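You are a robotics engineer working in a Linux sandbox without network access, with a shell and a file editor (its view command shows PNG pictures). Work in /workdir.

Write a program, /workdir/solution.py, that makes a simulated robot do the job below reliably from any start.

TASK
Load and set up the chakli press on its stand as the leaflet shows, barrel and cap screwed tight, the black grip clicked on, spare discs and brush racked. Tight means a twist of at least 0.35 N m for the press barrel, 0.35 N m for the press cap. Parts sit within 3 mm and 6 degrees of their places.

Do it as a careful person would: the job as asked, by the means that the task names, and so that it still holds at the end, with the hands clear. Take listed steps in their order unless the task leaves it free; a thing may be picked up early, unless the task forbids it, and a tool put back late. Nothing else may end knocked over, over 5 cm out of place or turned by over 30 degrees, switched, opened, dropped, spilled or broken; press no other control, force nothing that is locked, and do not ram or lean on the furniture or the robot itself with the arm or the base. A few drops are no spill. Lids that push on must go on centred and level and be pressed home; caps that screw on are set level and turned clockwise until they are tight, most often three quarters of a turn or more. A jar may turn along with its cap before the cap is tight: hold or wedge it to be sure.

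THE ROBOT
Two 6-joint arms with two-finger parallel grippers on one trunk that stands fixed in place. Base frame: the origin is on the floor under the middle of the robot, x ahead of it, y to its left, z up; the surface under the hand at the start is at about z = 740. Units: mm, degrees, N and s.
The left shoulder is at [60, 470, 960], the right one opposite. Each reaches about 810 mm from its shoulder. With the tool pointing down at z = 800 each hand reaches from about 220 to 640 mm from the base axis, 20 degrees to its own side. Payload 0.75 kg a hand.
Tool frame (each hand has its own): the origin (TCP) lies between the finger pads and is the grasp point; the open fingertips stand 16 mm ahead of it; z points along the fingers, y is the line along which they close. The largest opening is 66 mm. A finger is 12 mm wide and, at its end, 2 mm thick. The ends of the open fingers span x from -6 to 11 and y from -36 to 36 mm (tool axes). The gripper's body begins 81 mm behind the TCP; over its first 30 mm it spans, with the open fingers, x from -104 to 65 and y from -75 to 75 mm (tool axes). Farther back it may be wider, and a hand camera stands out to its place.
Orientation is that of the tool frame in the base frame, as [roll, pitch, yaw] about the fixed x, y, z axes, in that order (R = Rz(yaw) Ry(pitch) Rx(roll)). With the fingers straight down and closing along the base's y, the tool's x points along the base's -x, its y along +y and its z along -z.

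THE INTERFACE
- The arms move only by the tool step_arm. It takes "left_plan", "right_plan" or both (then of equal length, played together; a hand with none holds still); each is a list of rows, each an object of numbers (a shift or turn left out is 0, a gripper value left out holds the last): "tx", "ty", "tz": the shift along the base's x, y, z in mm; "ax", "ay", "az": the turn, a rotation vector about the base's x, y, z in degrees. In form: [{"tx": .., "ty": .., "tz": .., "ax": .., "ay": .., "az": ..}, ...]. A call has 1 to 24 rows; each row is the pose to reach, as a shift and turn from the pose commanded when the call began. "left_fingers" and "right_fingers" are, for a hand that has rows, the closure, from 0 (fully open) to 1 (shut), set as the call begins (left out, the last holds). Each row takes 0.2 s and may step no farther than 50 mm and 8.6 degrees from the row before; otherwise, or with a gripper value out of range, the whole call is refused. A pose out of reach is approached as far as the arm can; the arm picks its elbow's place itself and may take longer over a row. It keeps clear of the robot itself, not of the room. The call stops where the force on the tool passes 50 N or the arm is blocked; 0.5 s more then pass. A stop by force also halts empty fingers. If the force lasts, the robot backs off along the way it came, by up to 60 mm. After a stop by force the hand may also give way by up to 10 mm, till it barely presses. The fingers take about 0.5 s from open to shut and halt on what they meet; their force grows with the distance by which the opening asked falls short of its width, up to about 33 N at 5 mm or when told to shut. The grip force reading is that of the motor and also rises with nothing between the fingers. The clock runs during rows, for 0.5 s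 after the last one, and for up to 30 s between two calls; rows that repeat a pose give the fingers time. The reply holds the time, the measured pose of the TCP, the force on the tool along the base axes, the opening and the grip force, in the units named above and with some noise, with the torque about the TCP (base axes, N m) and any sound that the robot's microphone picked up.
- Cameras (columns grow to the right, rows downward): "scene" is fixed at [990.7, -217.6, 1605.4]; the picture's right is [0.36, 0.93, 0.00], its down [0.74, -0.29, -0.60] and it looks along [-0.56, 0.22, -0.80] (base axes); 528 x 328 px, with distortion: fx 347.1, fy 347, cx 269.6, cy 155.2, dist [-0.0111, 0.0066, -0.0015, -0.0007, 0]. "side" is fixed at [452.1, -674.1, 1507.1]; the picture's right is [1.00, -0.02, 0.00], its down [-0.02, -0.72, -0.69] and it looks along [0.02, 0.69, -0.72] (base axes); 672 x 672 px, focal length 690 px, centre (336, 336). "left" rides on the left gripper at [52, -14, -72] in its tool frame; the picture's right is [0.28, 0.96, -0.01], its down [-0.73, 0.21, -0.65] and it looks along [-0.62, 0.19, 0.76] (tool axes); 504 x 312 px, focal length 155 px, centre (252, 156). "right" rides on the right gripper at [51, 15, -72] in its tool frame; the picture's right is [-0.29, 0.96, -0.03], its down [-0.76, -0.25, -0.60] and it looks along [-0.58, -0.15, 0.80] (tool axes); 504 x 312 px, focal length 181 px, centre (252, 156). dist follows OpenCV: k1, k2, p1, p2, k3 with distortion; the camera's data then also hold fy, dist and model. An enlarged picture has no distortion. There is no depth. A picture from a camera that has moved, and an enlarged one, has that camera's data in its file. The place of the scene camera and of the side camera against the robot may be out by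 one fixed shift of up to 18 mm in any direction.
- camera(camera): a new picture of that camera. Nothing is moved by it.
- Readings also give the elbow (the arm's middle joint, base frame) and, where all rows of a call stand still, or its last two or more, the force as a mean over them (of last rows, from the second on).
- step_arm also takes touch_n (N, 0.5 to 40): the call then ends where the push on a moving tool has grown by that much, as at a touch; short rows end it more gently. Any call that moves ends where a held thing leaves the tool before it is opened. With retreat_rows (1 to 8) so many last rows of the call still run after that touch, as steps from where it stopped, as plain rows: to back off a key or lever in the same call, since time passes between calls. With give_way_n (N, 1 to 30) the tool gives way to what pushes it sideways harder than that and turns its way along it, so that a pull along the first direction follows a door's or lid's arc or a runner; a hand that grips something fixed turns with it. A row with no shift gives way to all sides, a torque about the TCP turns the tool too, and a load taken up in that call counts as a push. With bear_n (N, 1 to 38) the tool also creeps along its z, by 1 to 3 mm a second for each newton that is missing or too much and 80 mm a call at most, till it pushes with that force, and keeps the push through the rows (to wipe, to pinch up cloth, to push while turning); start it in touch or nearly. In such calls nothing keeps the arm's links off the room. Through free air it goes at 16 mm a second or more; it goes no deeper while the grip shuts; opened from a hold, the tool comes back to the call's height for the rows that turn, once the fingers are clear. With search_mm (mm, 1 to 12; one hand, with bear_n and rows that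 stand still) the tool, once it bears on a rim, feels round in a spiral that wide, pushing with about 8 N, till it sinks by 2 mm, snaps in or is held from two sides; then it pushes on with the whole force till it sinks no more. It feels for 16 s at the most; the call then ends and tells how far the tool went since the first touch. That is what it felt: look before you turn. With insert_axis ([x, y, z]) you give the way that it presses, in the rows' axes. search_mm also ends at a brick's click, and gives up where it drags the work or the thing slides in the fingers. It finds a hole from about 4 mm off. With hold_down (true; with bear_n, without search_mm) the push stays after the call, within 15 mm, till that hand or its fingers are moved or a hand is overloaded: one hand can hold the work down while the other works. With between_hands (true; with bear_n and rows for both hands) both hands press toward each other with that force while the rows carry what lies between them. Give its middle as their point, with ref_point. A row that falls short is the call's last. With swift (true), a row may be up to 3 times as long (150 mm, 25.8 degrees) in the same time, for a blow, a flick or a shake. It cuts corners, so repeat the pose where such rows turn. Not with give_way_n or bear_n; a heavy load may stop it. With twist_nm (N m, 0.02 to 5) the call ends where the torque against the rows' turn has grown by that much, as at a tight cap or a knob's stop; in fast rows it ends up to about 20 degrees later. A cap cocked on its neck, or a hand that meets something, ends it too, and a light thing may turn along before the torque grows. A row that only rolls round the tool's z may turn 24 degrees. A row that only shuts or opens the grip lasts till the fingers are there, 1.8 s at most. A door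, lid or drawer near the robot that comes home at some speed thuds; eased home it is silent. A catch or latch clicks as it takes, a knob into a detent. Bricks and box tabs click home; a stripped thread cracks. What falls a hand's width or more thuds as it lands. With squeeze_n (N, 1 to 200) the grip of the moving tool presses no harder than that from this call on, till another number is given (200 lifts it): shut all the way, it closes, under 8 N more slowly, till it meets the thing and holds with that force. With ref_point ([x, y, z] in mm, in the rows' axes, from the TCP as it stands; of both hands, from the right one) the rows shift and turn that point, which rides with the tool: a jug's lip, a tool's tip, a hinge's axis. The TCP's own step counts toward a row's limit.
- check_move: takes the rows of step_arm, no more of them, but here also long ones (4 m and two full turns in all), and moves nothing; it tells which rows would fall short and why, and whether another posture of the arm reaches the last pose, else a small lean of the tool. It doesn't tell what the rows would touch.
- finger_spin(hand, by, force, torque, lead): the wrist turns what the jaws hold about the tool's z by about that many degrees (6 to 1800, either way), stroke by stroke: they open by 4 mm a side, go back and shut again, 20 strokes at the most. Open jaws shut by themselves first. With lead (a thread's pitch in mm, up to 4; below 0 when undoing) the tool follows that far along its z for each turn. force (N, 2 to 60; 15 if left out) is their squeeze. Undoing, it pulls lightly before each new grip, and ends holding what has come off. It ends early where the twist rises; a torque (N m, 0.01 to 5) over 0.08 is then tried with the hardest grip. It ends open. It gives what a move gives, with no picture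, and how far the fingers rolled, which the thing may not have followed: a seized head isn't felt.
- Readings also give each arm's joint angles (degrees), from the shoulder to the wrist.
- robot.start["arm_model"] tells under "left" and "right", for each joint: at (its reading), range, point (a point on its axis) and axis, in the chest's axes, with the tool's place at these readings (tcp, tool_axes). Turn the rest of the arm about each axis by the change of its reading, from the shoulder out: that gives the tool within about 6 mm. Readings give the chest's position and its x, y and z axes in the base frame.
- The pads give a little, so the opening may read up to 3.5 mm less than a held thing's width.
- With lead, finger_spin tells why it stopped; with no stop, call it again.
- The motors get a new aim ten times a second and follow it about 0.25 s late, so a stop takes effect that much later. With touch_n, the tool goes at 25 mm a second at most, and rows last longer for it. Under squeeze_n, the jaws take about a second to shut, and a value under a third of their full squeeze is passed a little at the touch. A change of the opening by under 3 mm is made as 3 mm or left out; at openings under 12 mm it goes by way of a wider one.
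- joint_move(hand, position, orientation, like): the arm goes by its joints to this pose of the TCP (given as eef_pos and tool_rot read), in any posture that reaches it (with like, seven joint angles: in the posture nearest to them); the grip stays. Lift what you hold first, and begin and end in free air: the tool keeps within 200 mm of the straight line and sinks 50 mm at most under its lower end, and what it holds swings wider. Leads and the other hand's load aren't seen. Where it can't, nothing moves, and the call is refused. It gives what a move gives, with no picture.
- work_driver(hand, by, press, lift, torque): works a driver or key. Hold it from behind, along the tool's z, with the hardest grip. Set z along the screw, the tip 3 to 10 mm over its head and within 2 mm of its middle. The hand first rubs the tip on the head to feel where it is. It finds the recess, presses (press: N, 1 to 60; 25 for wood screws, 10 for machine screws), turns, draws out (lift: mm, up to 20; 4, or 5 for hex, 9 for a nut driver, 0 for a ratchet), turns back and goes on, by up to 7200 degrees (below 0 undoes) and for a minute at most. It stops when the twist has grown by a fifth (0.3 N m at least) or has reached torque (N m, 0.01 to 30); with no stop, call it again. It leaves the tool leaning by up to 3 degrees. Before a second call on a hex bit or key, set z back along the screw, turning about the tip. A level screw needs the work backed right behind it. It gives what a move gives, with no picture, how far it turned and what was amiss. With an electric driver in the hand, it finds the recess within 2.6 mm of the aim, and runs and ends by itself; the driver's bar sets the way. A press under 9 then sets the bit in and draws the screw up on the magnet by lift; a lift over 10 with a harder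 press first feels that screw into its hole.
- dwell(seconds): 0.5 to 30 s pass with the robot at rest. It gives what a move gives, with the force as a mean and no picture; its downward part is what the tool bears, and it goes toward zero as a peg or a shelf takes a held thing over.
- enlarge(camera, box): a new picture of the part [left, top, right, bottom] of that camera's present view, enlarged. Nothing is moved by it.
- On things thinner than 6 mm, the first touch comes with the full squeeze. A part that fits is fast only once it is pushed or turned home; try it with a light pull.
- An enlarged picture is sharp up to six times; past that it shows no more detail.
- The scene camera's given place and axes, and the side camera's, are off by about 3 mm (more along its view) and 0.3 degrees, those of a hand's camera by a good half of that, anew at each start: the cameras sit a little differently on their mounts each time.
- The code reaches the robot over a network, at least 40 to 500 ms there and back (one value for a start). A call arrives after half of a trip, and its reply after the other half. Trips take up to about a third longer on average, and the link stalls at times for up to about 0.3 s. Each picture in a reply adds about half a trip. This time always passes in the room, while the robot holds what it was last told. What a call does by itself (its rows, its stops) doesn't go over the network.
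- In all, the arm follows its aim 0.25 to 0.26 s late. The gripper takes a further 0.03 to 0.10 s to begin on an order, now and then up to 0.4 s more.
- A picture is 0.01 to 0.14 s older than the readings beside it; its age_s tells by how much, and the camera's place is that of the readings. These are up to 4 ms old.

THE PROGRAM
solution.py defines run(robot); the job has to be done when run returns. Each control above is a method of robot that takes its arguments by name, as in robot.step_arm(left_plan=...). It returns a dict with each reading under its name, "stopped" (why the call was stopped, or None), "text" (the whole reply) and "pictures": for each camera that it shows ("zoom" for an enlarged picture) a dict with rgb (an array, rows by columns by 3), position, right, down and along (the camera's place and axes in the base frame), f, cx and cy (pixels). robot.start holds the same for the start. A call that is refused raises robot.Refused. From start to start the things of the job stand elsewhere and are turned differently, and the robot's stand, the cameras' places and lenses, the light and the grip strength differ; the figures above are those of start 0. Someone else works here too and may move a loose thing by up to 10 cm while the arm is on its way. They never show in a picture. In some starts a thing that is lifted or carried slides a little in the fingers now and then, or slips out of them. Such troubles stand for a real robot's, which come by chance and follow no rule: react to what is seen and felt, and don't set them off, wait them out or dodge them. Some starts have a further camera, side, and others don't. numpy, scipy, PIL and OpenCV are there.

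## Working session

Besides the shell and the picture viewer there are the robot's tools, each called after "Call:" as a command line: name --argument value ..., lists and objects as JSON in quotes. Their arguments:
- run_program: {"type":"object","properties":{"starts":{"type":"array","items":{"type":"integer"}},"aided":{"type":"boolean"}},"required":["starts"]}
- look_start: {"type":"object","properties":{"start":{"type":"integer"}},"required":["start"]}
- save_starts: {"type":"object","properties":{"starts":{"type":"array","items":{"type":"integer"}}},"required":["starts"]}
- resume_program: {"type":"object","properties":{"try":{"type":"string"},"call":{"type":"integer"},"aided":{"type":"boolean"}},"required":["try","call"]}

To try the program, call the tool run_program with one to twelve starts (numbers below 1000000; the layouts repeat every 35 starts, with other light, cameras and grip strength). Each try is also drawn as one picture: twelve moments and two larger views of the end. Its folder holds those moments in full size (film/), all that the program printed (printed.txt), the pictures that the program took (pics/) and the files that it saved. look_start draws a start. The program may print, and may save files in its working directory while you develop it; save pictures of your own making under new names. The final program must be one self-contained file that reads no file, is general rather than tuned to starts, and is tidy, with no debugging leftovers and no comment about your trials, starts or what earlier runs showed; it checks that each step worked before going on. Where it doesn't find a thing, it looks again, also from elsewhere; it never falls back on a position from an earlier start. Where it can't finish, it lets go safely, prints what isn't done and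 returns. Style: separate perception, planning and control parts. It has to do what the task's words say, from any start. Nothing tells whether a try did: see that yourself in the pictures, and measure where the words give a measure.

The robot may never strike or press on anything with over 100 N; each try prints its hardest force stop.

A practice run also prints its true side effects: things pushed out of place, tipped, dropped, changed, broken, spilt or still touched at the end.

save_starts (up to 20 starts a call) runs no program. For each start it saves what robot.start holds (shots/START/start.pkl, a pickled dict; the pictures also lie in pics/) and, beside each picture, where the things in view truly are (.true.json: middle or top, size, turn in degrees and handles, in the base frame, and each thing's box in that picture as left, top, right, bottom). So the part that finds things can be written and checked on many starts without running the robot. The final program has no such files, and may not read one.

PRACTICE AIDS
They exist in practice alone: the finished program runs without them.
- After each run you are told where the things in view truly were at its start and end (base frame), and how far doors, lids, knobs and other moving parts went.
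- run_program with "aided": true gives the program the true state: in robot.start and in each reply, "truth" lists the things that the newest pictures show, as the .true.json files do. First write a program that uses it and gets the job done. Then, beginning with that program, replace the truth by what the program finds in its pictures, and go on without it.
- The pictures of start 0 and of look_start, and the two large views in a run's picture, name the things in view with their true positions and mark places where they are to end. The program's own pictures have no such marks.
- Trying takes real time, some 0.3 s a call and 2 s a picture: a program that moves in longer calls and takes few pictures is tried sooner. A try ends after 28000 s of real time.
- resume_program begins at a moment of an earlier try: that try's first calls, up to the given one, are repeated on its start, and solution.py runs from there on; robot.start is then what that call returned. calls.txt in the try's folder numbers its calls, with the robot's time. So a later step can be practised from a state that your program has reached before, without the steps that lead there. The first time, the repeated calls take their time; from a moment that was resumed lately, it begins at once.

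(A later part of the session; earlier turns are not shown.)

```bash
cd /workdir && cat src/j_skills.py
```

```text
# ============================================================================ control: handling

HOVER = 16.0    # how high over its first rim a part is held to be looked at
PECKS = np.r_[np.zeros((2, 3)), polygon(1, 0, 4)[[0, 2, 1, 3]]]
STROKE = (155, -132)    # the wrist's roll as a stroke of screwing begins and ends
LEAST_TWIST = 0.42      # the twist that the task asks for, with the wrist's own friction


def holding(arm):
    """Whether the fingers stand as far apart as the part that they took is wide."""
    width = arm.hold.width * arm.load.scale
    return max(0.55, width - (12 if arm.load.kind.soft else 4.5)) < arm.gap < width + 3


class Hands(Scout):
    """The skills: take, carry, put in, let go, screw, click on."""

    def take(self, part, move):
        """Close the fingers on a part. Tells whether it did, or found the part elsewhere and needs a new plan."""
        arm, scene = move.arm, self.scene
        gap = opening(move.hold, part.scale)
        planned = part.pose
        if abs(arm.gap - gap) > 3:
            arm.set_gap(gap, squeeze_n=200)
        self.travel(arm, backed_off(arm, part.pose @ move.grasp, 80))
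        views = []
        for distance in (35, None):
            views.append(arm.look(np.vstack(part.solids()), 12))
            if not self.see(part, views):
                self.refind_stand() if part is scene.stand else self.refind(part)
                return False
            if (np.array(part.offset(part.pose, planned)) > 8).any():
                return False
            if distance:
                arm.line_to(backed_off(arm, part.pose @ move.grasp, distance), 80)
        tool = part.pose @ move.grasp
        self.close_in(arm, tool, move.hold.depth + 9, abs(gap - move.hold.width * part.scale) / 2)
        if move.hold.grounded:
            arm.line_to(shift(-Z * 1.5) @ tool, 10, force=-3 * Z)
        slide = inverse(tool) @ arm.pose
        arm.set_gap(move.hold.inside * move.hold.width * part.scale, rows=4, squeeze_n=4 if part.kind.soft else 200)
        say("  closed", part.name, "gap", arm.gap, "of", move.hold.width * part.scale, difference(slide, np.eye(4)))  # DEV
        arm.load, arm.hold = part, move.hold
        arm.grasp = move.grasp @ motion(difference(slide, np.eye(4)) * [1, 0, 1, 0, 1, 0])
        if not holding(arm):
            raise Mishap(f"the fingers did not close on the {part.name}")
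        return True

    def see(self, part, views):
        if part is self.scene.stand:
            return self.see_stand(views[-1], 8)
        found = self.scene.refine(part, views[-1:], 8)
        if found.good and len(views) > 1 and part.offset(found.pose, part.pose)[0] < 3:
            found = self.scene.refine(part, views)
        if found.good:
            part.pose = part.settled(found.pose)
        return found.good

    def close_in(self, arm, tool, above, play):
        """Bring the open fingers down round a part."""
        for _ in range(3):
            self.settle(arm, shift(Z * above) @ tool, min(2.5, 0.5 * play))
            arm.line_to(tool, 20)
            if length((arm.pose - tool)[:3, 3]) > 1.5:
                arm.line_to(tool, 10)
            if length((arm.pose - tool)[:3, 3]) < 3:
                return
        raise Mishap("the fingers did not get round the part")

    @staticmethod
    def settle(arm, tool, tolerance, tries=4):
        """Come down to a pose in free air, again if the joints stick too far beside it."""
        for attempt in range(tries):
            if attempt:
                arm.line_to(shift(Z * 5) @ tool, 30, rest=0)
            arm.line_to(tool, 15 if attempt else 40)
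            say("   settle", difference(arm.pose, tool))  # DEV
            if length((arm.pose - tool)[:2, 3]) < tolerance:
                break

    def check_load(self, arm):
        """See how the part sits in the fingers. Returns by how many mm it has slid."""
        part, tool = arm.load, arm.pose
        if not holding(arm):
            raise Mishap(f"the {part.name} has slipped out")
        before = part.pose = tool @ inverse(arm.grasp)
        squash = min(1, (arm.gap + 1) / (arm.hold.width * part.scale)) if part.kind.soft else 1
        found = match_held(part, arm.look(np.vstack(part.solids()), 10), tool, squash)
        say("  held", part.name, found.score, int(found.shown), arm.gap, carry(found.pose - part.pose, part.middle) @ arm.pose[:3, :3], difference(found.pose, part.pose)[3:] @ arm.pose[:3, :3])  # DEV
        if found.good:
            part.pose, arm.grasp = found.pose, inverse(found.pose) @ tool
        elif found.score < 0.3:
            raise Mishap(f"the {part.name} is not in the fingers as it was taken")
        return np.linalg.norm(carry(part.pose - before, part.shape.corners), axis=1).max()

    def bring(self, arm, goal, height):
        """Carry the held part over a pose. Returns the turn, of those that leave it the same, that it has there."""
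        for _ in range(3):
            alike = self.planner.best_alike(arm, goal)
            if alike is None:
                raise Mishap(f"the {arm.load.name} cannot be set down as it is held")
            self.travel(arm, arm.chain.within_reach(shift(Z * (height + HOVER)) @ goal @ alike @ arm.grasp, 20), 120)
            if self.check_load(arm) < 5:
                break
        return alike

    def pass_rim(self, arm, place, spread, depth=6):
        """Lower the held part past a rim that it meets within `spread` mm of this place. Tells whether it went in."""
        for attempt, aside in enumerate(spread * PECKS):
            tool = place @ arm.grasp
            aim = shift(aside) @ tool
            self.settle(arm, shift(Z * 4) @ aim, 1.2, 2)
            if attempt % 2 and self.check_load(arm) > 2:
                break
            for deep in (depth / 2, depth):
                arm.line_to(shift(-Z * deep) @ aim, 12, learn=False)
                say("   rim", attempt, difference(arm.pose, tool)[:3] @ self.scene.stand.pose[:3, :3], difference(arm.pose, tool)[3:])  # DEV
                if (arm.pose - tool)[2, 3] < -depth / 2:
                    return True
        return False

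    @staticmethod
    def set_down(arm, tool, slack):
        """Lower the held part till it rests. Tells whether that is within `slack` mm of this pose of the tool."""
        for push in (2, 5, 8):
            arm.line_to(shift(-Z * 1.5) @ tool, 30, force=-push * Z)
            say("   down", push, difference(arm.pose, tool))  # DEV
            if (arm.pose - tool)[2, 3] < slack:
                return True
        return False

    def hang(self, arm, tool, slack):
        """Hold a part still at a pose, or as much higher as the fingers need to open. Tells whether it got there."""
        fingers = carry(tool, hand_points(round(arm.gap), arm.side))
        tool = shift(Z * max(0, Relief(self.scene, arm.load).overlap(fingers, 0) + 1)) @ tool
        self.settle(arm, tool, 0.7, 10)
        if (arm.pose - tool)[2, 3] < -0.5:
            arm.line_to(shift(Z * 0.5) @ tool, 10)
        return (arm.pose - tool)[2, 3] < slack

    def let_go(self, arm, hanging=False):
        """Open the fingers, little by little if the part hangs free, and draw the hand back to where it sees it."""
        part, tool = arm.load, arm.pose
        part.pose, arm.load = tool @ inverse(arm.grasp), None
        if hanging:
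            for play in (-2.5, 1)[not part.kind.soft:]:
                arm.set_gap(arm.hold.width * part.scale + play, rows=3)
        else:
            arm.exert(tool)
        arm.set_gap(opening(arm.hold, part.scale), rows=3)
        arm.line_to(arm.chain.within_reach(shift(Z * 25) @ tool, 20), 40)
        self.travel(arm, backed_off(arm, tool, 85), 100)

    def put_aside(self, arm, place):
        alike = self.bring(arm, place, 14 * (arm.load.kind is DISC))
        self.set_down(arm, place @ alike @ arm.grasp, 4)
        self.let_go(arm)

    def lay_down(self, arm):
        """Put what a hand holds on a free place, going by feel."""
        arm.load.pose = arm.pose @ inverse(arm.grasp)
        place = self.planner.resting_place(arm)
        if place is not None:
            tool = place @ self.planner.best_alike(arm, place) @ arm.grasp
            self.travel(arm, arm.chain.within_reach(shift(Z * 25) @ tool, 20), 120)
            self.set_down(arm, tool, 4)
        self.let_go(arm)

    def take_to_turn(self, part, hold, roll):
        """Take a part that sits on its thread from straight above, with the wrist at this roll. Returns the arm."""
        arm = self.handier(part.centre)
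        grasps = part.symmetries @ hold.tool(part.scale) @ shift(X * 2)
        part.pose = part.settled(part.pose)
        grasp = grasps[np.abs(arm.chain.solve(part.pose @ grasps)[:, 5] - roll).argmin()]
        if not self.take(part, Move(0, arm, hold, grasp)):
            raise Mishap(f"the {part.name} is not where it was")
        return arm

    def end_stroke(self, arm):
        part, seated = arm.load, arm.load.pose
        self.let_go(arm)
        part.pose = seated
        self.check_stand(arm)

    def screw(self, part, tightening):
        """Turn a part down its thread, stroke by stroke, until it has borne the twist long enough."""
        beats = tightening.beats
        for _ in range(12):
            arm = self.take_to_turn(part, tightening.hold, STROKE[0])
            begun = arm.q[5]  # DEV
            if self.spin(arm, arm.q[5] - STROKE[1]):
                beats = self.tighten(arm, tightening, beats)
            say("  stroke", part.name, begun - arm.q[5], beats)  # DEV
            self.end_stroke(arm)
            if beats <= 0:
                return
        raise Stuck(f"the {part.name} does not get tight")

    @staticmethod
    def spin(arm, angle):
        """Turn the held part clockwise down its thread. Tells whether the twist has risen."""
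        start = arm.pose
        axis = (start @ inverse(arm.grasp))[:3, 3]
        arm.exert(start, 3)
        path = [shift(-Z * LEAD * a / 360) @ turn(-Z * a, axis) @ start for a in np.linspace(0, angle, 60)[1:]]
        reply = arm.follow(arm.chain.solve(np.array(path)), 34, force=-3 * Z, twist_nm=0.2)
        return bool(reply["stopped"]) or arm.torque[2] > 0.2

    @staticmethod
    def tighten(arm, tightening, beats):
        """Keep up the twist on the held part for some beats, or till it turns on or slips far. Returns those left.

        A beat in which the pads slip counts the less, the weaker the twist was.
        """
        start, begun = arm.pose, arm.q[5]
        axis = (start @ inverse(arm.grasp))[:3, 3]
        asked = wanted = tightening.twist
        for _ in range(3 * tightening.beats + 10):
            tool = shift(Z * (arm.pose - start)[2, 3]) @ turn(Z * (arm.q[5] - begun), axis) @ start
            arm.exert(tool, tightening.push, asked)
            beats -= np.interp(arm.torque[2], [LEAST_TWIST, 0.82 * wanted], [0, 1])
            asked = min(asked + np.clip(0.5 * (wanted - arm.torque[2]), -0.3, 0.07), 1.3 * wanted)
            say("   twist", begun - arm.q[5], arm.torque[2], arm.force[2], (arm.pose - start)[2, 3])  # DEV
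            if beats <= 0 or begun - arm.q[5] > 32:
                break
        return beats

    def click_on(self, grip, rod):
        """Press the grip home while the other hand pinches the rod, which spares the dough."""
        cost, holder, pinch, presser, press = self.planner.brace(rod, carry(grip.pose, Z * GRIP_HEIGHT * grip.scale))
        say("brace", cost, holder.name, holder.chain.solve(pinch).round(), pinch[:3, 2], presser.chain.solve(press).round())  # DEV
        if not np.isfinite(cost):
            raise Stuck("the press cannot be reached with both hands")
        holder.set_gap(WIDEST, squeeze_n=200)
        presser.set_gap(0, squeeze_n=200)
        self.travel(holder, pinch @ shift(-Z * 60))
        try:
            self.pinch(holder, pinch, ROD_WIDTH * grip.scale)
            pinched, self.active = holder.pose, None
            self.travel(presser, presser.chain.within_reach(shift(Z * 25) @ press, 20), 120)
            self.press(presser, press)
            holder.line_to(shift(Z) @ pinched, 15, force=2 * Z)
            say("  lifted", difference(holder.pose, pinched))  # DEV
        finally:
            if self.active is presser:
                self.park()
            self.active = holder
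            holder.set_gap(WIDEST, rows=3)
            holder.line_to(pinch @ shift(-Z * 60), 60)

    @staticmethod
    def pinch(arm, tool, width):
        """Reach level for an upright rod and close on it, a little higher or lower if the fingers meet something."""
        for higher in (0, 2, -2, 4):
            for _ in range(4):
                arm.line_to(shift(Z * (higher + 4)) @ tool @ shift(-Z * 6), 50, rest=0)
                arm.line_to(shift(Z * higher) @ tool, 15)
                say("   pinch", difference(arm.pose, tool)[:3] @ tool[:3, :3])  # DEV
                if length((arm.pose - tool)[:3, 3] - Z * higher) < 1.5:
                    break
            arm.set_gap(0, rows=4)
            say("   pinched", arm.gap, difference(arm.pose, tool)[:3] @ tool[:3, :3])  # DEV
            if abs(arm.gap + 1 - width) < 3:
                return
            arm.set_gap(WIDEST, rows=3)
        raise Mishap("the fingers did not close on the plunger's rod")

    def press(self, arm, tool):
        """Push down with the shut fingers, harder and harder until there is a snap."""
        self.settle(arm, shift(Z * 5) @ tool, 1.5)
        arm.line_to(tool, 15, force=-2 * Z)
        for push in range(4, 47, 3):
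            if arm.snapped or arm.force[2] > 37 or (tool - arm.pose)[2, 3] > 11:
                break
            arm.exert(shift(Z * (arm.pose - tool)[2, 3]) @ tool, push)
            say("   press", push, arm.force[2], difference(arm.pose, tool)[:3])  # DEV
        arm.exert(arm.pose)
        arm.line_to(arm.chain.within_reach(shift(Z * 25) @ tool, 20), 40)

    def drag_stand(self, move):
        stand = self.scene.stand
        goal = shift(move) @ stand.pose
        for _ in range(3):
            relief = Relief(self.scene, stand)
            plan = self.planner.best_move(stand, *(self.planner.hold_costs(stand, pose, relief)
                                                   for pose in (stand.pose, goal)))
            say("drag", move, plan.cost)  # DEV
            if np.isfinite(plan.cost) and self.take(stand, plan):
                break
        else:
            raise Mishap("the stand could not be taken")
        arm, start = plan.arm, plan.arm.pose
        way = (goal - stand.pose)[:3, 3]
        arm.exert(start, 9)
        for share in np.linspace(0, 1, int(length(way) / 35) + 2)[1:]:
            arm.line_to(shift(share * way) @ start, 40, force=9 * unit(way) - 9 * Z)
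            say("  dragged", difference(arm.pose, shift(share * way) @ start), arm.gap, arm.force)  # DEV
            if (arm.pose - start)[2, 3] > 3.5 or length((arm.pose - start)[:3, 3] - share * way) > 22:
                break
        self.release_stand(arm)
        say("  stand now", difference(stand.pose, goal))  # DEV

    def release_stand(self, arm):
        stand, before = self.scene.stand, self.scene.stand.pose
        self.let_go(arm)
        after, stand.pose = stand.pose, before
        self.scene.move_stand(shift([*after[:2, 3], before[2, 3]]) @ turn(Z * heading(after[:, 0])))
        self.refind_stand()
```

```bash
cd /workdir && cat src/g_planning.py
```

```text
# ============================================================================ planning

TRUNK = rectangle(0, 195, -700, 700, 880)   # the top of the robot's trunk, with the room that the arms leave round it


def box_points(x0, x1, y0, y1, z0, z1, step=16):
    axes = [np.linspace(a, b, int((b - a) / step) + 2) for a, b in ((x0, x1), (y0, y1), (z0, z1))]
    points = np.stack(np.meshgrid(*axes), axis=-1).reshape(-1, 3)
    return points[((points == [x0, y0, z0]) | (points == [x1, y1, z1])).any(axis=1)]


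@functools.lru_cache(maxsize=80)
def hand_points(gap, side):
    """Points all over a hand with its fingers and camera, in the tool's frame."""
    fingers = [(x, sign * (gap / 2 + y), TIP - back) for sign in (1, -1)
               for back in (0, 5, 10, 16, 23, 31, 40, 50, 60, 70, 85)
               for x in np.linspace(max(-0.6 - 0.36 * back, -26), 30 if back > 50 else 9 + 0.21 * back, 2 + back // 20)
               for y in (0.09 * back, min(1 + 0.44 * back, 29))]
    return np.vstack([fingers, box_points(-39, 39, -79, 79, -108, -77), box_points(-108, -46, -26, 26, -150, -85),
                      box_points(34, 69, -11 * side - 20, -11 * side + 20, -95, -56),
                      box_points(-50, 50, -50, 50, -245, -108, 25)])


class Relief:
    """The height of all that stands on the table, on a grid, spread sideways by each of some margins."""

    CELL, CORNER, SIZE = 2.0, np.array([60.0, -800.0]), (440, 800)
    MARGINS = (2, 6, 16)

    def __init__(self, scene, *without, more=()):
        self.heights = np.full(self.SIZE, scene.table, np.float32)
        solids = [TRUNK, *scene.boards, *scene.holders, *more]
        solids += [solid for part in scene.known(*without) for solid in part.solids()]
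        for corners in sorted(solids, key=lambda corners: corners[:, 2].max()):
            outline = cv2.convexHull(np.stack(self.cells(corners)[::-1], axis=1))
            cv2.fillConvexPoly(self.heights, outline, float(corners[:, 2].max()))
        self.spread = [cv2.dilate(self.heights, self.disk(margin)) for margin in self.MARGINS]
        if scene.boards:
            self.spread[1:] = np.maximum(self.spread[1:], self.leaflet(scene))

    def cells(self, points):
        cells = ((points[..., :2] - self.CORNER) / self.CELL + 0.5).astype(np.int32)
        return cells[..., 0].clip(0, self.SIZE[0] - 1), cells[..., 1].clip(0, self.SIZE[1] - 1)

    def disk(self, radius):
        return cv2.getStructuringElement(cv2.MORPH_ELLIPSE, (2 * round(radius / self.CELL) + 1,) * 2)

    def leaflet(self, scene):
        """A slope that covers the leaflet, which leans back behind the boards."""
        x, y = np.indices(self.SIZE, np.float32) * self.CELL + self.CORNER[:, None, None]
        foot = np.mean([board[:, 0].max() for board in scene.boards]) + 20
        between = np.abs(y - np.vstack(scene.boards)[:, 1].mean()) < 280
        return scene.table + np.clip(x - foot, 0, 260) * between

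    def overlap(self, points, margin):
        """How far each set of points has to rise to be clear of the relief with that margin (an index)."""
        return (self.spread[margin][self.cells(points)] - points[..., 2]).max(axis=-1)

    def crowding(self, points):
        """A cost for each set of points that comes near the relief; endless where it cuts in."""
        tight, near, wide = (self.overlap(points, margin) for margin in range(3))
        return np.where(tight > 0.5, np.inf, np.clip(near + 2, 0, 5) * 0.5 + np.clip(wide + 4, 0, 15) * 0.06)

    def flat_spots(self, spots, radius):
        """Those spots round which the surface is bare and level."""
        cells = self.cells(spots)
        high, low = (spread(self.heights, self.disk(radius))[cells] for spread in (cv2.dilate, cv2.erode))
        return spots[(high - low < 0.5) & (np.abs(high - spots[:, 2]) < 2.9)]


def opening(hold, scale):
    return min(WIDEST, hold.width * scale + (-16 if hold.inside else 12 if hold.width < 6 else 20))


@dataclass
class Move:
    """One pick and place. `grasp` is the tool's pose in the part's frame; a `stopover` is a place on the way."""
    cost: float
    arm: object = None
    hold: Hold = None
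    grasp: np.ndarray = None
    stopover: np.ndarray = None


class Planner:
    """Chooses arms, holds, stopovers and ways through the air."""

    def __init__(self, scene, arms):
        self.scene, self.arms = scene, arms

    @staticmethod
    def tool_costs(arm, tools, gap, relief):
        """What it costs an arm to bring its tool down to each of these poses."""
        chain = arm.chain
        above = chain.within_reach(shift(Z * 30) @ tools, 5)
        costs = (chain.strain(chain.solve(tools)) + chain.strain(chain.solve(above))) / 2
        costs += (np.degrees(np.arccos(np.clip(-tools[..., 2, 2], -1, 1))) / 45) ** 2
        costs += np.where(np.abs(tools[..., 2, 1]) > 0.3, np.inf, 0)
        able = np.isfinite(costs)
        if relief is not None and able.any():
            costs[able] += relief.crowding(carry_all(tools[able], hand_points(round(gap), arm.side)))
        return costs

    def hold_costs(self, part, pose, relief):
        """The costs of having a part at a pose, by arm, hold and symmetry of the part."""
        return np.array([[self.tool_costs(arm, pose @ part.symmetries @ hold.tool(part.scale),
                                          opening(hold, part.scale), relief) + hold.cost / 2
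                          for hold in part.kind.holds] for arm in self.arms])

    def best_move(self, part, picks, places, stopover=None):
        costs = picks + places.min(axis=-1, keepdims=True)
        arm, hold, symmetry = np.unravel_index(costs.argmin(), costs.shape)
        hold = part.kind.holds[hold]
        return Move(costs.min(), self.arms[arm], hold, part.symmetries[symmetry] @ hold.tool(part.scale), stopover)

    def move(self, part, goal):
        """The next move that brings a part to a pose: straight there or, where that is much better, to a stopover."""
        relief = Relief(self.scene, part)
        picks, places = (self.hold_costs(part, pose, relief) for pose in (part.pose, goal))
        best = self.best_move(part, picks, places)

        def by_way_of(stopover, obstacles):
            there = self.hold_costs(part, stopover, obstacles)
            move = self.best_move(part, picks, there, stopover)
            move.cost += self.best_move(part, there, places).cost + 3
            return move

        if best.cost > 6:
            handy = sorted(self.stopovers(part, relief), key=lambda stopover: by_way_of(stopover, None).cost)[:5]
            best = min([best] + [by_way_of(stopover, relief) for stopover in handy], key=lambda move: move.cost)
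        return best

    def best_alike(self, arm, goal):
        """Of the turns that leave a held part the same, the one that suits the hand best at a goal."""
        tools = goal @ arm.load.symmetries @ arm.grasp
        gap, relief = opening(arm.hold, arm.load.scale), Relief(self.scene, arm.load)
        costs = np.min([self.tool_costs(arm, shift(Z * up) @ tools, gap, relief) + up for up in (0, 4)], axis=0)
        costs += np.abs(arm.chain.solve(tools) - arm.q).max(axis=-1) / 300
        return arm.load.symmetries[costs.argmin()] if np.isfinite(costs.min()) else None

    def free_spots(self, relief, radius):
        """Places on the table and the boards where nothing stands, the handiest first."""
        scene = self.scene
        spots = scene.ground(grid(260, 560, -400, 400, 12)).reshape(-1, 3)
        usable = (carry(inverse(scene.edge), spots)[:, 0] > radius + 25) & (spots[:, 2] < scene.table + BOARD_HEIGHT + 1)
        chosen = []
        for spot in sorted(relief.flat_spots(spots[usable], radius), key=lambda spot: abs(spot[1]) + 0.5 * spot[0]):
            if all(length(spot - other) > 55 for other in chosen):
                chosen.append(spot)
        return chosen[:14]

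    def stopovers(self, part, relief):
        """Free places where a part can be stood: for a spare disc, the empty slots."""
        scene = self.scene
        if part.kind is DISC:
            seats = [scene.stand.pose @ disc_seat(slot, scene.scale) for slot in SLOTS]
            return [seat for seat in seats
                    if all(length(other.centre - carry(seat, part.middle)) > 10 for other in scene.known())]
        spots = self.free_spots(relief, np.linalg.norm(part.shape.corners[:, :2], axis=1).max() + 10)
        return [shift(spot) @ turn(Z * yaw) @ part.resting() for spot in spots
                for yaw in np.arange(0, part.kind.period or 1, 60)]

    def clearing(self, part, stand_move):
        """The move that takes a part out of the way of the stand."""
        relief = Relief(self.scene, part)
        top = self.scene.stand.solids()[0]
        later = Relief(self.scene, part, more=[np.r_[top, top + stand_move]])
        picks = self.hold_costs(part, part.pose, relief)
        return min([Move(np.inf)] + [self.best_move(part, picks, self.hold_costs(part, stopover, later), stopover)
                                     for stopover in self.stopovers(part, later)], key=lambda move: move.cost)

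    def resting_place(self, arm):
        """A free place for a held part, in the pose of rest that the hand can give it with the least tilting."""
        part = arm.load
        spots = self.free_spots(Relief(self.scene, part), np.ptp(part.shape.corners, axis=0).max() / 2 + 10)
        tilt = angle_between(part.pose[:3, 2], Z)
        for rest in [*sorted({rest for rest, _ in part.kind.rests}, key=lambda rest: abs(rest - tilt)), tilt]:
            for spot in sorted(spots, key=lambda spot: length(spot - arm.chain.shoulder)):
                for yaw in range(0, 360, 30):
                    place = shift(spot) @ turn(Z * yaw) @ part.resting(rest)
                    if self.best_alike(arm, place) is not None:
                        return place
        return None

    def brace(self, rod, crown):
        """For the click: an arm and its pose to pinch the rod from the side, the other and its pose on the crown."""
        relief = Relief(self.scene, *(self.scene.part(kind) for kind in (PLUNGER, CAP, GRIP)))
        pitches, ways = np.meshgrid([10, 15, 20, 26], np.arange(0, 360, 6))
        pinches = np.array([shift(rod + Z * (3 - 0.2 * (pitch - 10))) @ turn(Z * way) @ turn(X * 180)
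                            @ turn(Y * (90 - pitch)) @ shift([0.55, 0, 7 - TIP])
                            for pitch, way in zip(pitches.flat, ways.flat)])
        presses = np.array([shift(crown) @ turn(Z * way) @ DOWN @ shift([-4.25, 0, -TIP]) for way in ways[:, 0]])
        options = []
        for holder, presser in (self.arms, self.arms[::-1]):
            holding = sum(self.tool_costs(holder, pinches @ shift(-Z * back), WIDEST, relief) for back in (0, 60))
            pinch = pinches[(holding := holding + pitches.ravel() / 4).argmin()]
            pressing = self.tool_costs(presser, presses, 0, relief) + 2 * presses[:, :3, 0] @ pinch[:3, 2]
            options.append((holding.min() + pressing.min(), holder, pinch, presser, presses[pressing.argmin()]))
        return min(options, key=lambda option: option[0])

    def vantages(self, arm, point):
        """The cost of seeing a point closely from two sides, and the two poses of the tool for it."""
        ways = np.arange(0, 360, 20)
        distances, leans = np.array([(175, 14), (215, 14), (270, 14), (190, 26), (190, 2)]).T
        poses = np.array([[shift(point) @ turn(Z * way) @ turn(-Y * lean) @ DOWN @ shift(-arm.mount[:3, 3] - SIGHT * far)
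                           for far, lean in zip(distances, leans)] for way in ways])
        relief = Relief(self.scene)
        costs = sum(self.tool_costs(arm, shift(-Z * lower) @ poses, arm.gap, relief) for lower in (0, 20))
        costs += distances / 25 + np.abs(leans - 14) / 5 + np.abs(arm.chain.solve(poses) - arm.q).max(axis=-1) / 150
        for part in self.scene.known(self.scene.stand):
            if 30 < length((part.centre - point)[:2]) < 120:
                eyes = carry_all(inverse(part.pose) @ poses[:, 0], arm.mount[None, :3, 3])[:, 0]
                costs += [6 * part.shape.hides(carry(inverse(part.pose), point)[None], eye) for eye in eyes]
        poses, costs = poses[np.arange(len(ways)), costs.argmin(axis=1)], costs.min(axis=1).clip(0, 100)
        pairs = np.add.outer(costs * 1.01, costs) + np.maximum(120 - np.abs(wrap(np.subtract.outer(ways, ways))), 0) / 8
        return pairs.min(), [poses[i] for i in np.unravel_index(pairs.argmin(), pairs.shape) if costs[i] < 100]

    def lookout(self, arm, parts):
        """A pose near its own from which a hand sees enough of some parts, past what it holds."""
        def shown(tool, part):
            lens = arm.seat(copy.copy(arm.lens), tool)
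            back = inverse(lens.pose)
            others = [(other.shape, back @ other.pose, 0.8) for other in self.scene.neighbours(part, arm.load)]
            return len(Contour(lens, part.shape, back @ part.pose, others)) / (100 if part.kind is STAND else 50)

        def cost(aside):
            tool = shift(aside) @ arm.pose
            lack = sum(max(0.0, 1 - shown(tool, part)) for part in parts)
            return lack + length(aside) / 350 + (arm.chain.strain(arm.chain.solve(tool)) / 40 if aside.any() else 0)

        return shift(min(np.r_[[0 * Z], polygon(40, 15, 8), polygon(75, 25, 8)], key=cost)) @ arm.pose

    def stand_cost(self, pose):
        """How badly the stand stands for the work: one hand must come straight over the press, the other near it."""
        def distances(point):
            return [length((carry(pose, point * self.scene.scale) - arm.chain.shoulder)[:2]) for arm in self.arms]
        near, far = sorted(distances(POCKET))
        cost = (max(near - 525, 0) / 12) ** 2 + (max(far - 570, 0) / 35) ** 2
        for part, slot in zip(self.scene.parts, SLOTS):
            if part.pose is not None and not part.mounted:
                cost += (max(distances(slot)[int(part.centre[1] * self.arms[0].side < 0)] - 570, 0) / 80) ** 2
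        return cost

    def stand_shift(self):
        """The best shift of the stand along the table, and the loose parts that are in its way."""
        scene = self.scene
        loose = [part for part in scene.known(scene.stand) if not part.mounted]
        x, y = STAND_HALF * scene.scale
        rim = carry(scene.stand.pose, box_points(-x, x, -y, y, 0, 0, 10))
        relief = Relief(scene, *scene.known())
        room = cv2.distanceTransform((relief.heights < scene.table + 1).astype(np.uint8), cv2.DIST_L2, 5) * relief.CELL
        options = [(self.stand_cost(scene.stand.pose) - 2, np.zeros(3), [])]
        for move in grid(-260, 20, -140, 140, 10).reshape(-1, 3):
            way = rim + np.linspace(0, 1, 12)[:, None, None] * move
            gaps = room[relief.cells(way)].min(axis=1)
            if gaps.min() < min(gaps[0] - 1, 10) or carry(inverse(scene.edge), way[-1])[:, 0].min() < 12:
                continue
            swept = Hull(way[0] + Z * 200, way[-1] + Z * 200, way[0] - Z * 50, way[-1] - Z * 50)
            blockers = [part for part in loose if swept.distance(np.vstack(part.solids())).min() < 5]
            cost = self.stand_cost(shift(move) @ scene.stand.pose) + length(move) / 70 + 4 * len(blockers)
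            options.append((cost + 12 / (gaps[-1] + 1), move, blockers))
        return min(options, key=lambda option: option[0])[1:]

    def route(self, arm, goal, clearance=14):
        """Postures that lead an arm to a pose: up as far as needed, across by the joints, and down."""
        chain = arm.chain
        ends = np.array([arm.q, chain.solve(goal)])
        postures = np.linspace(*ends, int(np.abs(np.diff(ends, axis=0) / [1.5, 2, 2, 4, 3, 6]).max()) + 2)
        poses = chain.pose(postures)
        points = hand_points(round(arm.gap), arm.side)
        if arm.load:
            points = np.r_[points, carry(inverse(arm.grasp), arm.load.shape.thinned(150).creases[:, :3])]
        lifts = Relief(self.scene, arm.load).overlap(carry_all(poses, points), 2) + clearance
        if not arm.load:
            from_ends = np.linalg.norm(poses[:, None, :2, 3] - poses[[0, -1], :2, 3], axis=-1).min(axis=1)
            lifts = np.maximum(lifts, self.scene.table + np.minimum(60 + 2 * from_ends, 135) - poses[:, 2, 3])
        apart = np.abs(np.subtract.outer(*[np.arange(len(lifts))] * 2))
        poses[:, 2, 3] += np.maximum((lifts - 6 * np.maximum(apart - 2, 0)).max(axis=1), 0)
        lifted = chain.solve(chain.within_reach(poses, 22))
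        lifted = np.clip(postures + wrap(lifted - postures), chain.low + 3, chain.high - 3)
        return np.vstack([straight(chain, arm.pose, poses[0]), lifted, straight(chain, poses[-1], goal)])


def disc_seat(slot, scale):
    return shift((slot + Z * 9) * scale) @ turn(Y * 90) @ shift(-Z * 1.2 * scale)


DOWN = turn(Y * 180)
SIGHT = turn(-Y * 13)[:3, 2]    # in the tool's frame, the middle of the hand camera's free view


def viewpoint(arm, point, distance, yaw=0.0, lean=0.0):
    """A pose of the tool from which its camera sees a point; it leans outward as far as the arm's reach asks."""
    outward = turn(Z * heading(point - arm.chain.shoulder))
    poses = np.array([shift(point) @ outward @ turn(-Y * (lean + more)) @ turn(Z * yaw) @ DOWN
                      @ shift(-arm.mount[:3, 3] - SIGHT * distance) for more in range(-15, 70, 3)])
    costs = arm.chain.strain(arm.chain.solve(poses)) + np.abs(np.arange(-15, 70, 3)) / 6
    return poses[costs.argmin()] if np.isfinite(costs.min()) else None


def parking(arm):
    outward = turn(Z * 20 * arm.side)
    return shift(arm.chain.shoulder + carry(outward, [300, 0, 40])) @ outward @ DOWN


def backed_off(arm, tool, distance):
    """A pose of the tool drawn back from another, between straight up and straight back."""
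    return arm.chain.within_reach(shift(unit(0.5 * Z - tool[:3, 2]) * distance) @ tool, 24)
```

```bash
cd /workdir && cat src/b_models.py src/h_control.py
```

```text
# ============================================================================ models of the things

# Sizes are those of a press of scale 1; the scale of the press at hand is measured.
STAND_HALF = np.array([100.0, 75.0])
STAND_HEIGHT = 26.0                     # the stand's own frame has its origin in the middle of its top
POCKET = np.array([0.0, -30.0, -7.0])   # middle of the six-sided pocket's floor
POCKET_APOTHEM = 29.6
SOCKET = np.array([80.0, -52.0, 0.0])
SOCKET_HEIGHT = 19.7
SLOTS = [np.array([28.0 * (i - 2.5), 46.0, 0.0]) for i in range(6)]
BOARD_HEIGHT = 12.0
ROD_WIDTH, CAP_HEIGHT, GRIP_HEIGHT = 9.9, 28.0, 27.0
TIP = 16.0                              # how far the fingertips stand ahead of the TCP
WIDEST = 66.0


def hexagon(apothem, z, centre=(0, 0)):
    return polygon(apothem / np.cos(np.pi / 6), z, 6, 30, centre)


def stand_shape():
    (x, y), middle = STAND_HALF, POCKET[:2]
    floor, rim, above = (hexagon(POCKET_APOTHEM, z, middle) for z in (POCKET[2], 0, 5))
    shape = Shape(4).prism(rectangle(-x, x, -y, y, -23.3), 23.3, Hull(floor, above)).loop(rim, dark=True).loop(floor)
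    for x, y, _ in SLOTS:
        shape.loop(rectangle(x - 1.75, x + 1.75, y - 22, y + 22, 0), dark=True)
    return shape.lathe([(9.5, 0), (9.5, SOCKET_HEIGHT)], 5.5, SOCKET[:2]).circle(6.8, SOCKET_HEIGHT, SOCKET[:2])


def disc_shape():
    return Shape(2).lathe([(22.5, 0), (22.5, 2.4)])


def star_shape():
    return disc_shape().loop(np.stack([polygon(7.9, 2.4, 6), polygon(3.3, 2.4, 6, 30)], axis=1).reshape(-1, 3))


def ring_shape():
    shape = Shape().prism(hexagon(29, 0), 17.8, drilling(24.1, -1, 18))
    shape.solids.append((Hull(polygon(28, 0), polygon(28, 5.6)), drilling(18.8, -1, 18)))
    return shape.circle(24.1, 17.8).circle(24.1, 5.6).circle(18.8, 5.6).circle(18.8, 0)


def barrel_shape():
    shape = Shape().circle(21.8, 0).circle(21.8, 88)
    for radius, z0, z1 in ((23.75, 0, 66), (28, 66, 70), (23.75, 70, 88)):
        shape.lathe([(radius, z0), (radius, z1)], 21.8)
    return shape


def dough_shape():
    return Shape().lathe([(15, 0), (18, 3), (18, 55.2), (15, 58.2)])


def plunger_shape():
    shape = Shape().lathe([(19.4, 0), (19.85, 10.8)]).lathe([(4.95, 10.8), (4.95, 74.2)])
    return shape.lathe([(3.45, 74.2), (3.45, 85.1), (2, 88.1)])


def wing_shape():
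    shape = Shape().lathe([(30, 0.7), (30, 5.3)], 24.8).circle(24.8, 0.7).circle(24.8, 5.3)
    for side in (1, -1):
        low, high = (rectangle(side * 28.8, side * 61.3, -8.3, 8.3, z) for z in (0.7, 5.3))
        for corners in (low, high):
            for a, b in zip(corners, corners[1:]):
                shape.line(a, b)
        shape.solids.append((Hull(low, high), None))
    return shape


def cap_shape():
    shape = Shape().lathe([(28, 0), (28, 15.5), (27, 19.8), (9.95, 20.8)], 6.2)
    return shape.lathe([(9.95, 20.8), (9.95, 28)], 6.2).circle(6.2, 28).circle(5.6, 16.7)


def grip_shape():
    shape = Shape().lathe([(16, 0), (19, 3.5), (20.9, 16.1), (18.96, 23.4)])
    shape.solids.append((Hull(polygon(18.5, 23.4), polygon(5, GRIP_HEIGHT)), None))
    return shape


def brush_shape():
    return Shape().lathe([(4.9, 0), (4.9, 60.3)]).lathe([(5.7, 60.3), (7, 62.7), (7, 80), (4.8, 85)])


@functools.lru_cache(maxsize=32)
def fingers_shape(gap):
    """Both fingers in the tool's frame: the edges that stand out against the room, and what they hide."""
    shape = Shape(1.5)
    for side in (1, -1):
        def at(*points):
            return (np.array(points, float) + [0, gap / 2, 0]) * [1, side, 1]
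        front, outer, back, heel, knee, inside = at((9.05, -0.27, TIP), (9.05, 0.95, TIP), (-0.55, -0.27, TIP),
                                                    (-23.7, 5.9, -50), (19.4, 23, -35), (2, 10, -30))
        for a, b in ((outer, (outer + 2 * knee) / 3), (front, back), (back, heel)):
            shape.line(a, b, unit(inside - a))
        bulge = [(17.4 + 11.3 * c, y, -49.3 + 11.3 * s) for c, s, _ in polygon(1, 0, 12) for y in (5, 25)]
        carriage = [(x, y, z) for x in (-24, 23) for y in (5, 28) for z in (-53, -95)]
        wedge = [front, outer, back, heel, knee, *at((19.4, 4, -35), (-23.7, 24, -50))]
        shape.solids += [(Hull(wedge), None), (Hull(at(*bulge, (-10, 5, -58))), None), (Hull(at(*carriage)), None)]
    return shape


@dataclass
class Hold:
    """A way to take a part: a spot between the pads, the line along which they close, and the way that they point."""
    spot: np.ndarray
    across: np.ndarray
    toward: np.ndarray
    width: float
    depth: float    # how far the fingertips reach past the spot
    cost: float
    inside: bool = False        # whether the fingers spread inside a hollow
    grounded: bool = False      # whether the fingertips have to touch what lies under the spot

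    def tool(self, scale):
        """The tool's pose in the part's frame."""
        return frame(self.spot * scale, self.across, self.toward) @ shift([-4, 0, self.depth - TIP])


def holds(spot, width, depth, leans, acrosses=(Y,), toward=-Z, cost=0.0, **manner):
    """Holds at one spot, leaning either way about the line along which the fingers close."""
    return [Hold(np.array(spot, float), across, carry(turn(across * lean), toward), width, depth,
                 cost + (lean / 50) ** 2, **manner)
            for across in acrosses for lean in sorted({*leans, *(-a for a in leans)})]


def level(*headings):
    return [turn(Z * a)[:3, 0] for a in headings]


@dataclass(eq=False)
class Kind:
    name: str
    shape: Shape
    period: float       # the least turn about its axis that leaves it the same; 0 if it is round
    reversible: bool
    rests: list         # how it may lie: (tilt of its axis, height of what it lies on)
    holds: list
    soft: bool = False
    holder: tuple = (0, 0)      # radius and height of the room taken by what it is first found on


SLIGHT, WIDE, STEEP = (0, 8, 16, 24, 32, 40), range(0, 91, 10), range(50, 91, 10)
BY_FACES = holds((13, 0, 1.2), 2.4, 8, [0], [Z], -X)
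BY_RIM = holds((0, 0, 1.2), 45, 2.5, SLIGHT)
OFF_THE_TABLE = [replace(hold, spot=Z * 0.2 + 4.8 * unit(Z - hold.toward[2] * hold.toward))     # by the tips' corners
                 for hold in holds(Z, 45, 0, (0, 36, 42, 48), cost=4, grounded=True)]
BY_WALL = [hold for out in level(45, 90, 135) for hold in holds(out * 27.4 + Z * 3, 5.2, 5, SLIGHT, [out, -out], cost=2)]

STAND = Kind("stand", stand_shape(), 360, False, [],
             holds([*POCKET[:2], 0], 53.8, 6.5, SLIGHT[:4], level(*range(30, 360, 60)), inside=True, grounded=True))
DISC = Kind("spare disc", disc_shape(), 0, True, [(90, 0), (0, 0)],
            BY_FACES + holds((0, 0, 1.2), 45, 1.5, STEEP, cost=8) + OFF_THE_TABLE, holder=(36, 9))
RING = Kind("ring", ring_shape(), 60, False, [(0, 0)], holds((0, 0, 14), 58, 4, SLIGHT, [X]))
STAR = Kind("star disc", star_shape(), 0, True, [(0, 9), (0, 0)], BY_RIM + OFF_THE_TABLE, holder=(14, 6))
BARREL = Kind("barrel", barrel_shape(), 0, False, [(86, 0), (0, 0)],
              holds((0, 0, 81), 47.5, 7, SLIGHT[:4]) + holds((0, 0, 34), 47.5, 10, STEEP))
DOUGH = Kind("dough", dough_shape(), 0, True, [(0, 0), (90, 0)], holds((0, 0, 48), 36, 6, WIDE), soft=True)
PLUNGER = Kind("plunger", plunger_shape(), 0, False, [(0, 0), (102, 0)],
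               holds((0, 0, 62), ROD_WIDTH, 9, SLIGHT) + holds((0, 0, 42), ROD_WIDTH, 5, STEEP))
WING = Kind("wing grip", wing_shape(), 180, True, [(0, 8), (0, 0)],
            holds((38, 0, 3), 16.6, 3, SLIGHT, [Y, -Y]) + BY_WALL, holder=(62, 3))
CAP = Kind("cap", cap_shape(), 0, False, [(0, 0)], holds((0, 0, 10), 56, 6, SLIGHT))
GRIP = Kind("black grip", grip_shape(), 0, False, [(0, 0)], holds((0, 0, 16), 42, 8, SLIGHT))
BRUSH = Kind("brush", brush_shape(), 0, False, [(0, 0), (88, 0)],
             holds((0, 0, 72), 14, 8, SLIGHT) + holds((0, 0, 42), 9.8, 3, STEEP), holder=(32, 21))


@dataclass
class Tightening:
    """How a thread is done up: the hold, the twist (N m), the push (N) that keeps the stand from turning along."""
    hold: Hold
    twist: float
    push: float
    beats: int      # how long the twist is kept up, since a thread that meets its seat goes on yielding


BY_NECK, BY_SKIRT = holds((0, 0, 71), 47.5, 0, [0])[0], holds((0, 0, 4.5), 56, 0, [0])[0]
BARREL_HOME, BARREL_AGAIN = Tightening(BY_NECK, 0.9, 14, 28), Tightening(BY_NECK, 0.85, 14, 8)
CAP_HOME = Tightening(BY_SKIRT, 0.65, 7, 5)     # less than the barrel's twist, which would turn with the wing grip
LEAD = 2.0


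# ============================================================================ control

ROW_TIME = 0.2
ROW_KEYS = ("tx", "ty", "tz", "ax", "ay", "az")
STIFFNESS = np.array([4.0, 4.5, 4.5, 1.0, 1.2, 0.17])   # N m for each degree that a joint trails its command


class Mishap(Exception):
    """Something went otherwise than planned; the step can be tried again."""


class Stuck(Exception):
    """The job cannot go on."""


class Lag:
    """Learns how far each joint stays behind its command: by its load and by the way that it last turned."""

    def __init__(self):
        # per joint: constant, times load, times direction, times direction and load
        self.terms = np.array([[0, 0, 0.12, 0], [0, -0.13, 0.28, 0.056], [0, -0.10, 0, 0.07],
                               [0, -0.8, 0, 0], [0, -0.55, 0.11, 0], [0, 0, 0.08, 0]], float)
        self.spread = np.array([np.diag([0.08, s, 0.08, s]) ** 2 for s in (0, 0.02, 0.02, 0.3, 0.2, 0.3)])

    @staticmethod
    def features(load, direction):
        return np.stack([np.ones_like(load), load, direction, direction * np.abs(load)], axis=-1)

    def predict(self, load, direction):
        return (self.features(load, direction) * self.terms).sum(axis=-1)

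    def learn(self, load, direction, lag, joints):
        for j in joints:
            f = self.features(load, direction)[j]
            self.spread[j] += np.diag([0.004, 0, 0.004, 0]) ** 2
            gain = self.spread[j] @ f / (f @ self.spread[j] @ f + 0.22 ** 2)
            self.terms[j] += gain * (lag[j] - f @ self.terms[j])
            self.spread[j] -= np.outer(gain, f @ self.spread[j])


class Arm:
    """One arm with its gripper and camera. Postures and poses are the true ones, as far as calibration knows."""

    def __init__(self, robot, name):
        self.robot, self.name = robot, name
        self.chain = Chain(robot.start["arm_model"][name], robot.start[f"{name}_eef_pos"])
        self.side = np.sign(self.chain.shoulder[1])
        self.offsets = np.zeros(6)
        self.read(robot.start)
        self.lens = View(robot.start["pictures"][name])
        self.mount = inverse(self.pose) @ self.lens.pose
        self.command = self.measured
        self.command_known = False
        self.direction = np.zeros(6)
        self.lag = Lag()
        self.snapped = False            # whether a snap has been heard since this was last cleared
        self.load = self.hold = None    # the part in the hand, and how it was taken
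        self.grasp = None               # the tool's pose in that part's frame

    def read(self, reply):
        def value(key):
            return np.array(reply[f"{self.name}_{key}"], float)
        q = value("joint angles")[JOINTS] * self.chain.signs
        roll, pitch, yaw = value("tool_rot")
        pose = shift(value("eef_pos")) @ turn(Z * yaw) @ turn(Y * pitch) @ turn(X * roll)
        miss = np.r_[difference(pose, self.chain.pose(q)), np.zeros(6)]
        weights = np.repeat([0.4, 1, 1], [3, 3, 6])
        slopes = np.r_[self.chain.jacobian(q), np.eye(6)] * weights[:, None]
        self.measured = q + np.linalg.lstsq(slopes, miss * weights, rcond=None)[0]
        self.gap, self.force, self.torque = float(value("finger_gap")), value("ft_force"), value("ft_torque")

    @property
    def q(self):
        return self.measured + self.offsets

    @property
    def pose(self):
        return self.chain.pose(self.q)

    def call(self, control, **arguments):
        try:
            reply = getattr(self.robot, control)(**arguments)
        except self.robot.Refused as refusal:
            raise Mishap(f"the {self.name} arm refused a move: {refusal}") from None
        self.read(reply)
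        self.snapped |= "snap" in reply["text"].partition("heard")[2]
        return reply

    def send(self, commands, **options):
        """Run one row for each commanded posture."""
        for batch in np.array_split(commands, -(-len(commands) // 24)):
            start = self.chain.pose(self.command)
            rows = [dict(zip(ROW_KEYS, difference(pose, start).round(3).tolist())) for pose in self.chain.pose(batch)]
            reply = self.call("step_arm", **{f"{self.name}_plan": rows}, **options)
            self.command = batch[-1]
            if reply["stopped"]:
                self.forget_command()
                if "twist_nm" not in options:
                    raise Mishap(f"the {self.name} arm was stopped: {reply['stopped']}")
                break
        return reply

    def forget_command(self):
        """After the robot has set the command by itself, take it to be where the arm rests."""
        self.direction = np.zeros(6)
        self.command = self.commands_for(self.q, self.direction)
        self.command_known = False

    def commands_for(self, postures, directions):
        return postures - self.offsets + self.lag.predict(self.chain.weight_torques(postures), directions)

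    def follow(self, path, speed, rest=1, learn=True, force=None, **options):
        """Move through postures that lie close together, easing in and out, perhaps exerting a force."""
        before = self.q
        postures = timed(self.chain, np.vstack([before, path]), speed)
        directions = []
        for step in np.diff(np.vstack([before, postures]), axis=0):
            self.direction = np.where(np.abs(step) > 0.04 / len(postures), np.sign(step), self.direction)
            directions.append(self.direction)
        commands = self.commands_for(postures, np.array(directions))
        if force is not None:
            commands, learn = commands + self.chain.torques(postures[-1], force) / STIFFNESS, False
        reply = self.send(short_steps(self.chain, [self.command, *commands, *[commands[-1]] * rest]), **options)
        note("lag", self.name, self.q, self.direction, self.command - self.measured, postures[-1], self.q - before, speed, self.command_known and learn)  # DEV
        if np.abs(self.q - postures[-1]).max() > 3.5:
            self.command_known = False
        if learn and self.command_known:
            moved = np.flatnonzero((self.q - before) * self.direction > 0.08)
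            self.lag.learn(self.chain.weight_torques(self.q), self.direction, self.command - self.measured, moved)
        return reply

    def jump(self, q):
        """Go to a posture in free air by the joints, which also tells where the command stands."""
        self.direction = np.sign(q - self.q)
        command = self.commands_for(q, self.direction)
        m = self.chain.pose(command)
        angles = np.degrees([np.arctan2(m[2, 1], m[2, 2]), -np.arcsin(m[2, 0]), np.arctan2(m[1, 0], m[0, 0])])
        like = np.insert(command * self.chain.signs, 2, 0)
        reply = self.call("joint_move", hand=self.name, position=m[:3, 3].tolist(), orientation=angles.tolist(),
                          like=like.tolist())
        self.command, self.command_known = command, not reply["stopped"]

    def line_to(self, pose, speed, **options):
        return self.follow(straight(self.chain, self.pose, pose), speed, **options)

    def exert(self, pose, push=0.0, twist=0.0):
        """Push down (N) and twist clockwise (N m) on what keeps the tool at a pose; with neither, relax there."""
        q, self.direction = self.chain.solve(pose), np.zeros(6)
        command = self.commands_for(q, self.direction) + self.chain.torques(q, -Z * push, -Z * twist) / STIFFNESS
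        return self.send(short_steps(self.chain, [self.command, (self.command + command) / 2, command]))

    def look(self, points=None, margin=0):
        """A picture by the hand's camera, enlarged to what lies within a margin (mm) of some points."""
        camera, size = self.pose @ self.mount, self.lens.size
        middle, half = size / 2, size / 2
        if points is not None:
            seen = carry(inverse(camera), np.reshape(points, (-1, 3)))
            pixels = self.lens.project(np.r_[seen + (X + Y) * margin, seen - (X + Y) * margin]).clip(0, size)
            half = size / 2 * max((np.ptp(pixels, axis=0) / size).max(), 1 / 5)
            middle = np.clip((pixels.min(axis=0) + pixels.max(axis=0)) / 2, half, size - half)
        box = np.r_[middle - half, middle + half].round().astype(int).tolist()
        view = View(self.robot.enlarge(camera=self.name, box=box)["pictures"]["zoom"])
        view.joints = self.measured
        if self.load:
            self.load.pose = self.pose @ inverse(self.grasp)
        return self.seat(view, self.pose)

    def seat(self, view, tool):
        """Give a picture the pose of this arm's camera for a pose of the tool, with all that the hand hides."""
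        view.pose = tool @ self.mount
        view.blockers = [(fingers_shape(round(self.gap)), inverse(self.mount), 1.0)]
        if self.load:
            view.blockers.append((self.load.shape, inverse(self.grasp @ self.mount), 1.0))
        return view

    def set_gap(self, gap, rows=2, **options):
        closure = float(np.clip(1 - gap / WIDEST, 0, 1))
        return self.send(np.tile(self.command, (rows, 1)), **{f"{self.name}_fingers": closure}, **options)


def straight(chain, start, end):
    """Postures along the straight way between two poses."""
    six = difference(end, start)
    count = int(max(length(six[:3]) / 8, length(six[3:]) / 4)) + 1
    return chain.solve(chain.within_reach([nudged(start, six * (i + 1) / count) for i in range(count)], 18))


def row_lengths(chain, postures, longest, widest):
    """The steps between postures, counted in rows of the given length (mm) and turn (degrees)."""
    poses = chain.pose(postures)
    steps = np.array([difference(b, a) for a, b in zip(poses, poses[1:])])
    return np.maximum(np.linalg.norm(steps[:, :3], axis=1) / longest, np.linalg.norm(steps[:, 3:], axis=1) / widest)


def timed(chain, path, speed):
    """One posture for each row along a path, at this speed (mm/s) between a slow start and a slow end."""
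    lengths = row_lengths(chain, path, speed * ROW_TIME, min(7.0, speed / 8))
    marks = np.r_[0, np.cumsum(np.maximum(lengths, np.abs(np.diff(path, axis=0)).max(axis=1) / 10) + 1e-9)]
    rows = np.arange(int(marks[-1] + min(2.2, 2.5 * marks[-1])) + 1)
    pace = np.minimum(1, np.minimum((rows + 1) / 2, (rows[::-1] + 0.5) / 3.2))
    return np.array([np.interp(np.cumsum(pace) / pace.sum() * marks[-1], marks, joint) for joint in path.T]).T


def short_steps(chain, commands):
    """The commands after the first, with more put in where a row would step too far."""
    commands = np.array(commands)
    counts = row_lengths(chain, commands, 48, 8.3).astype(int) + 1
    return np.vstack([np.linspace(a, b, n + 1)[1:] for a, b, n in zip(commands, commands[1:], counts)])
```

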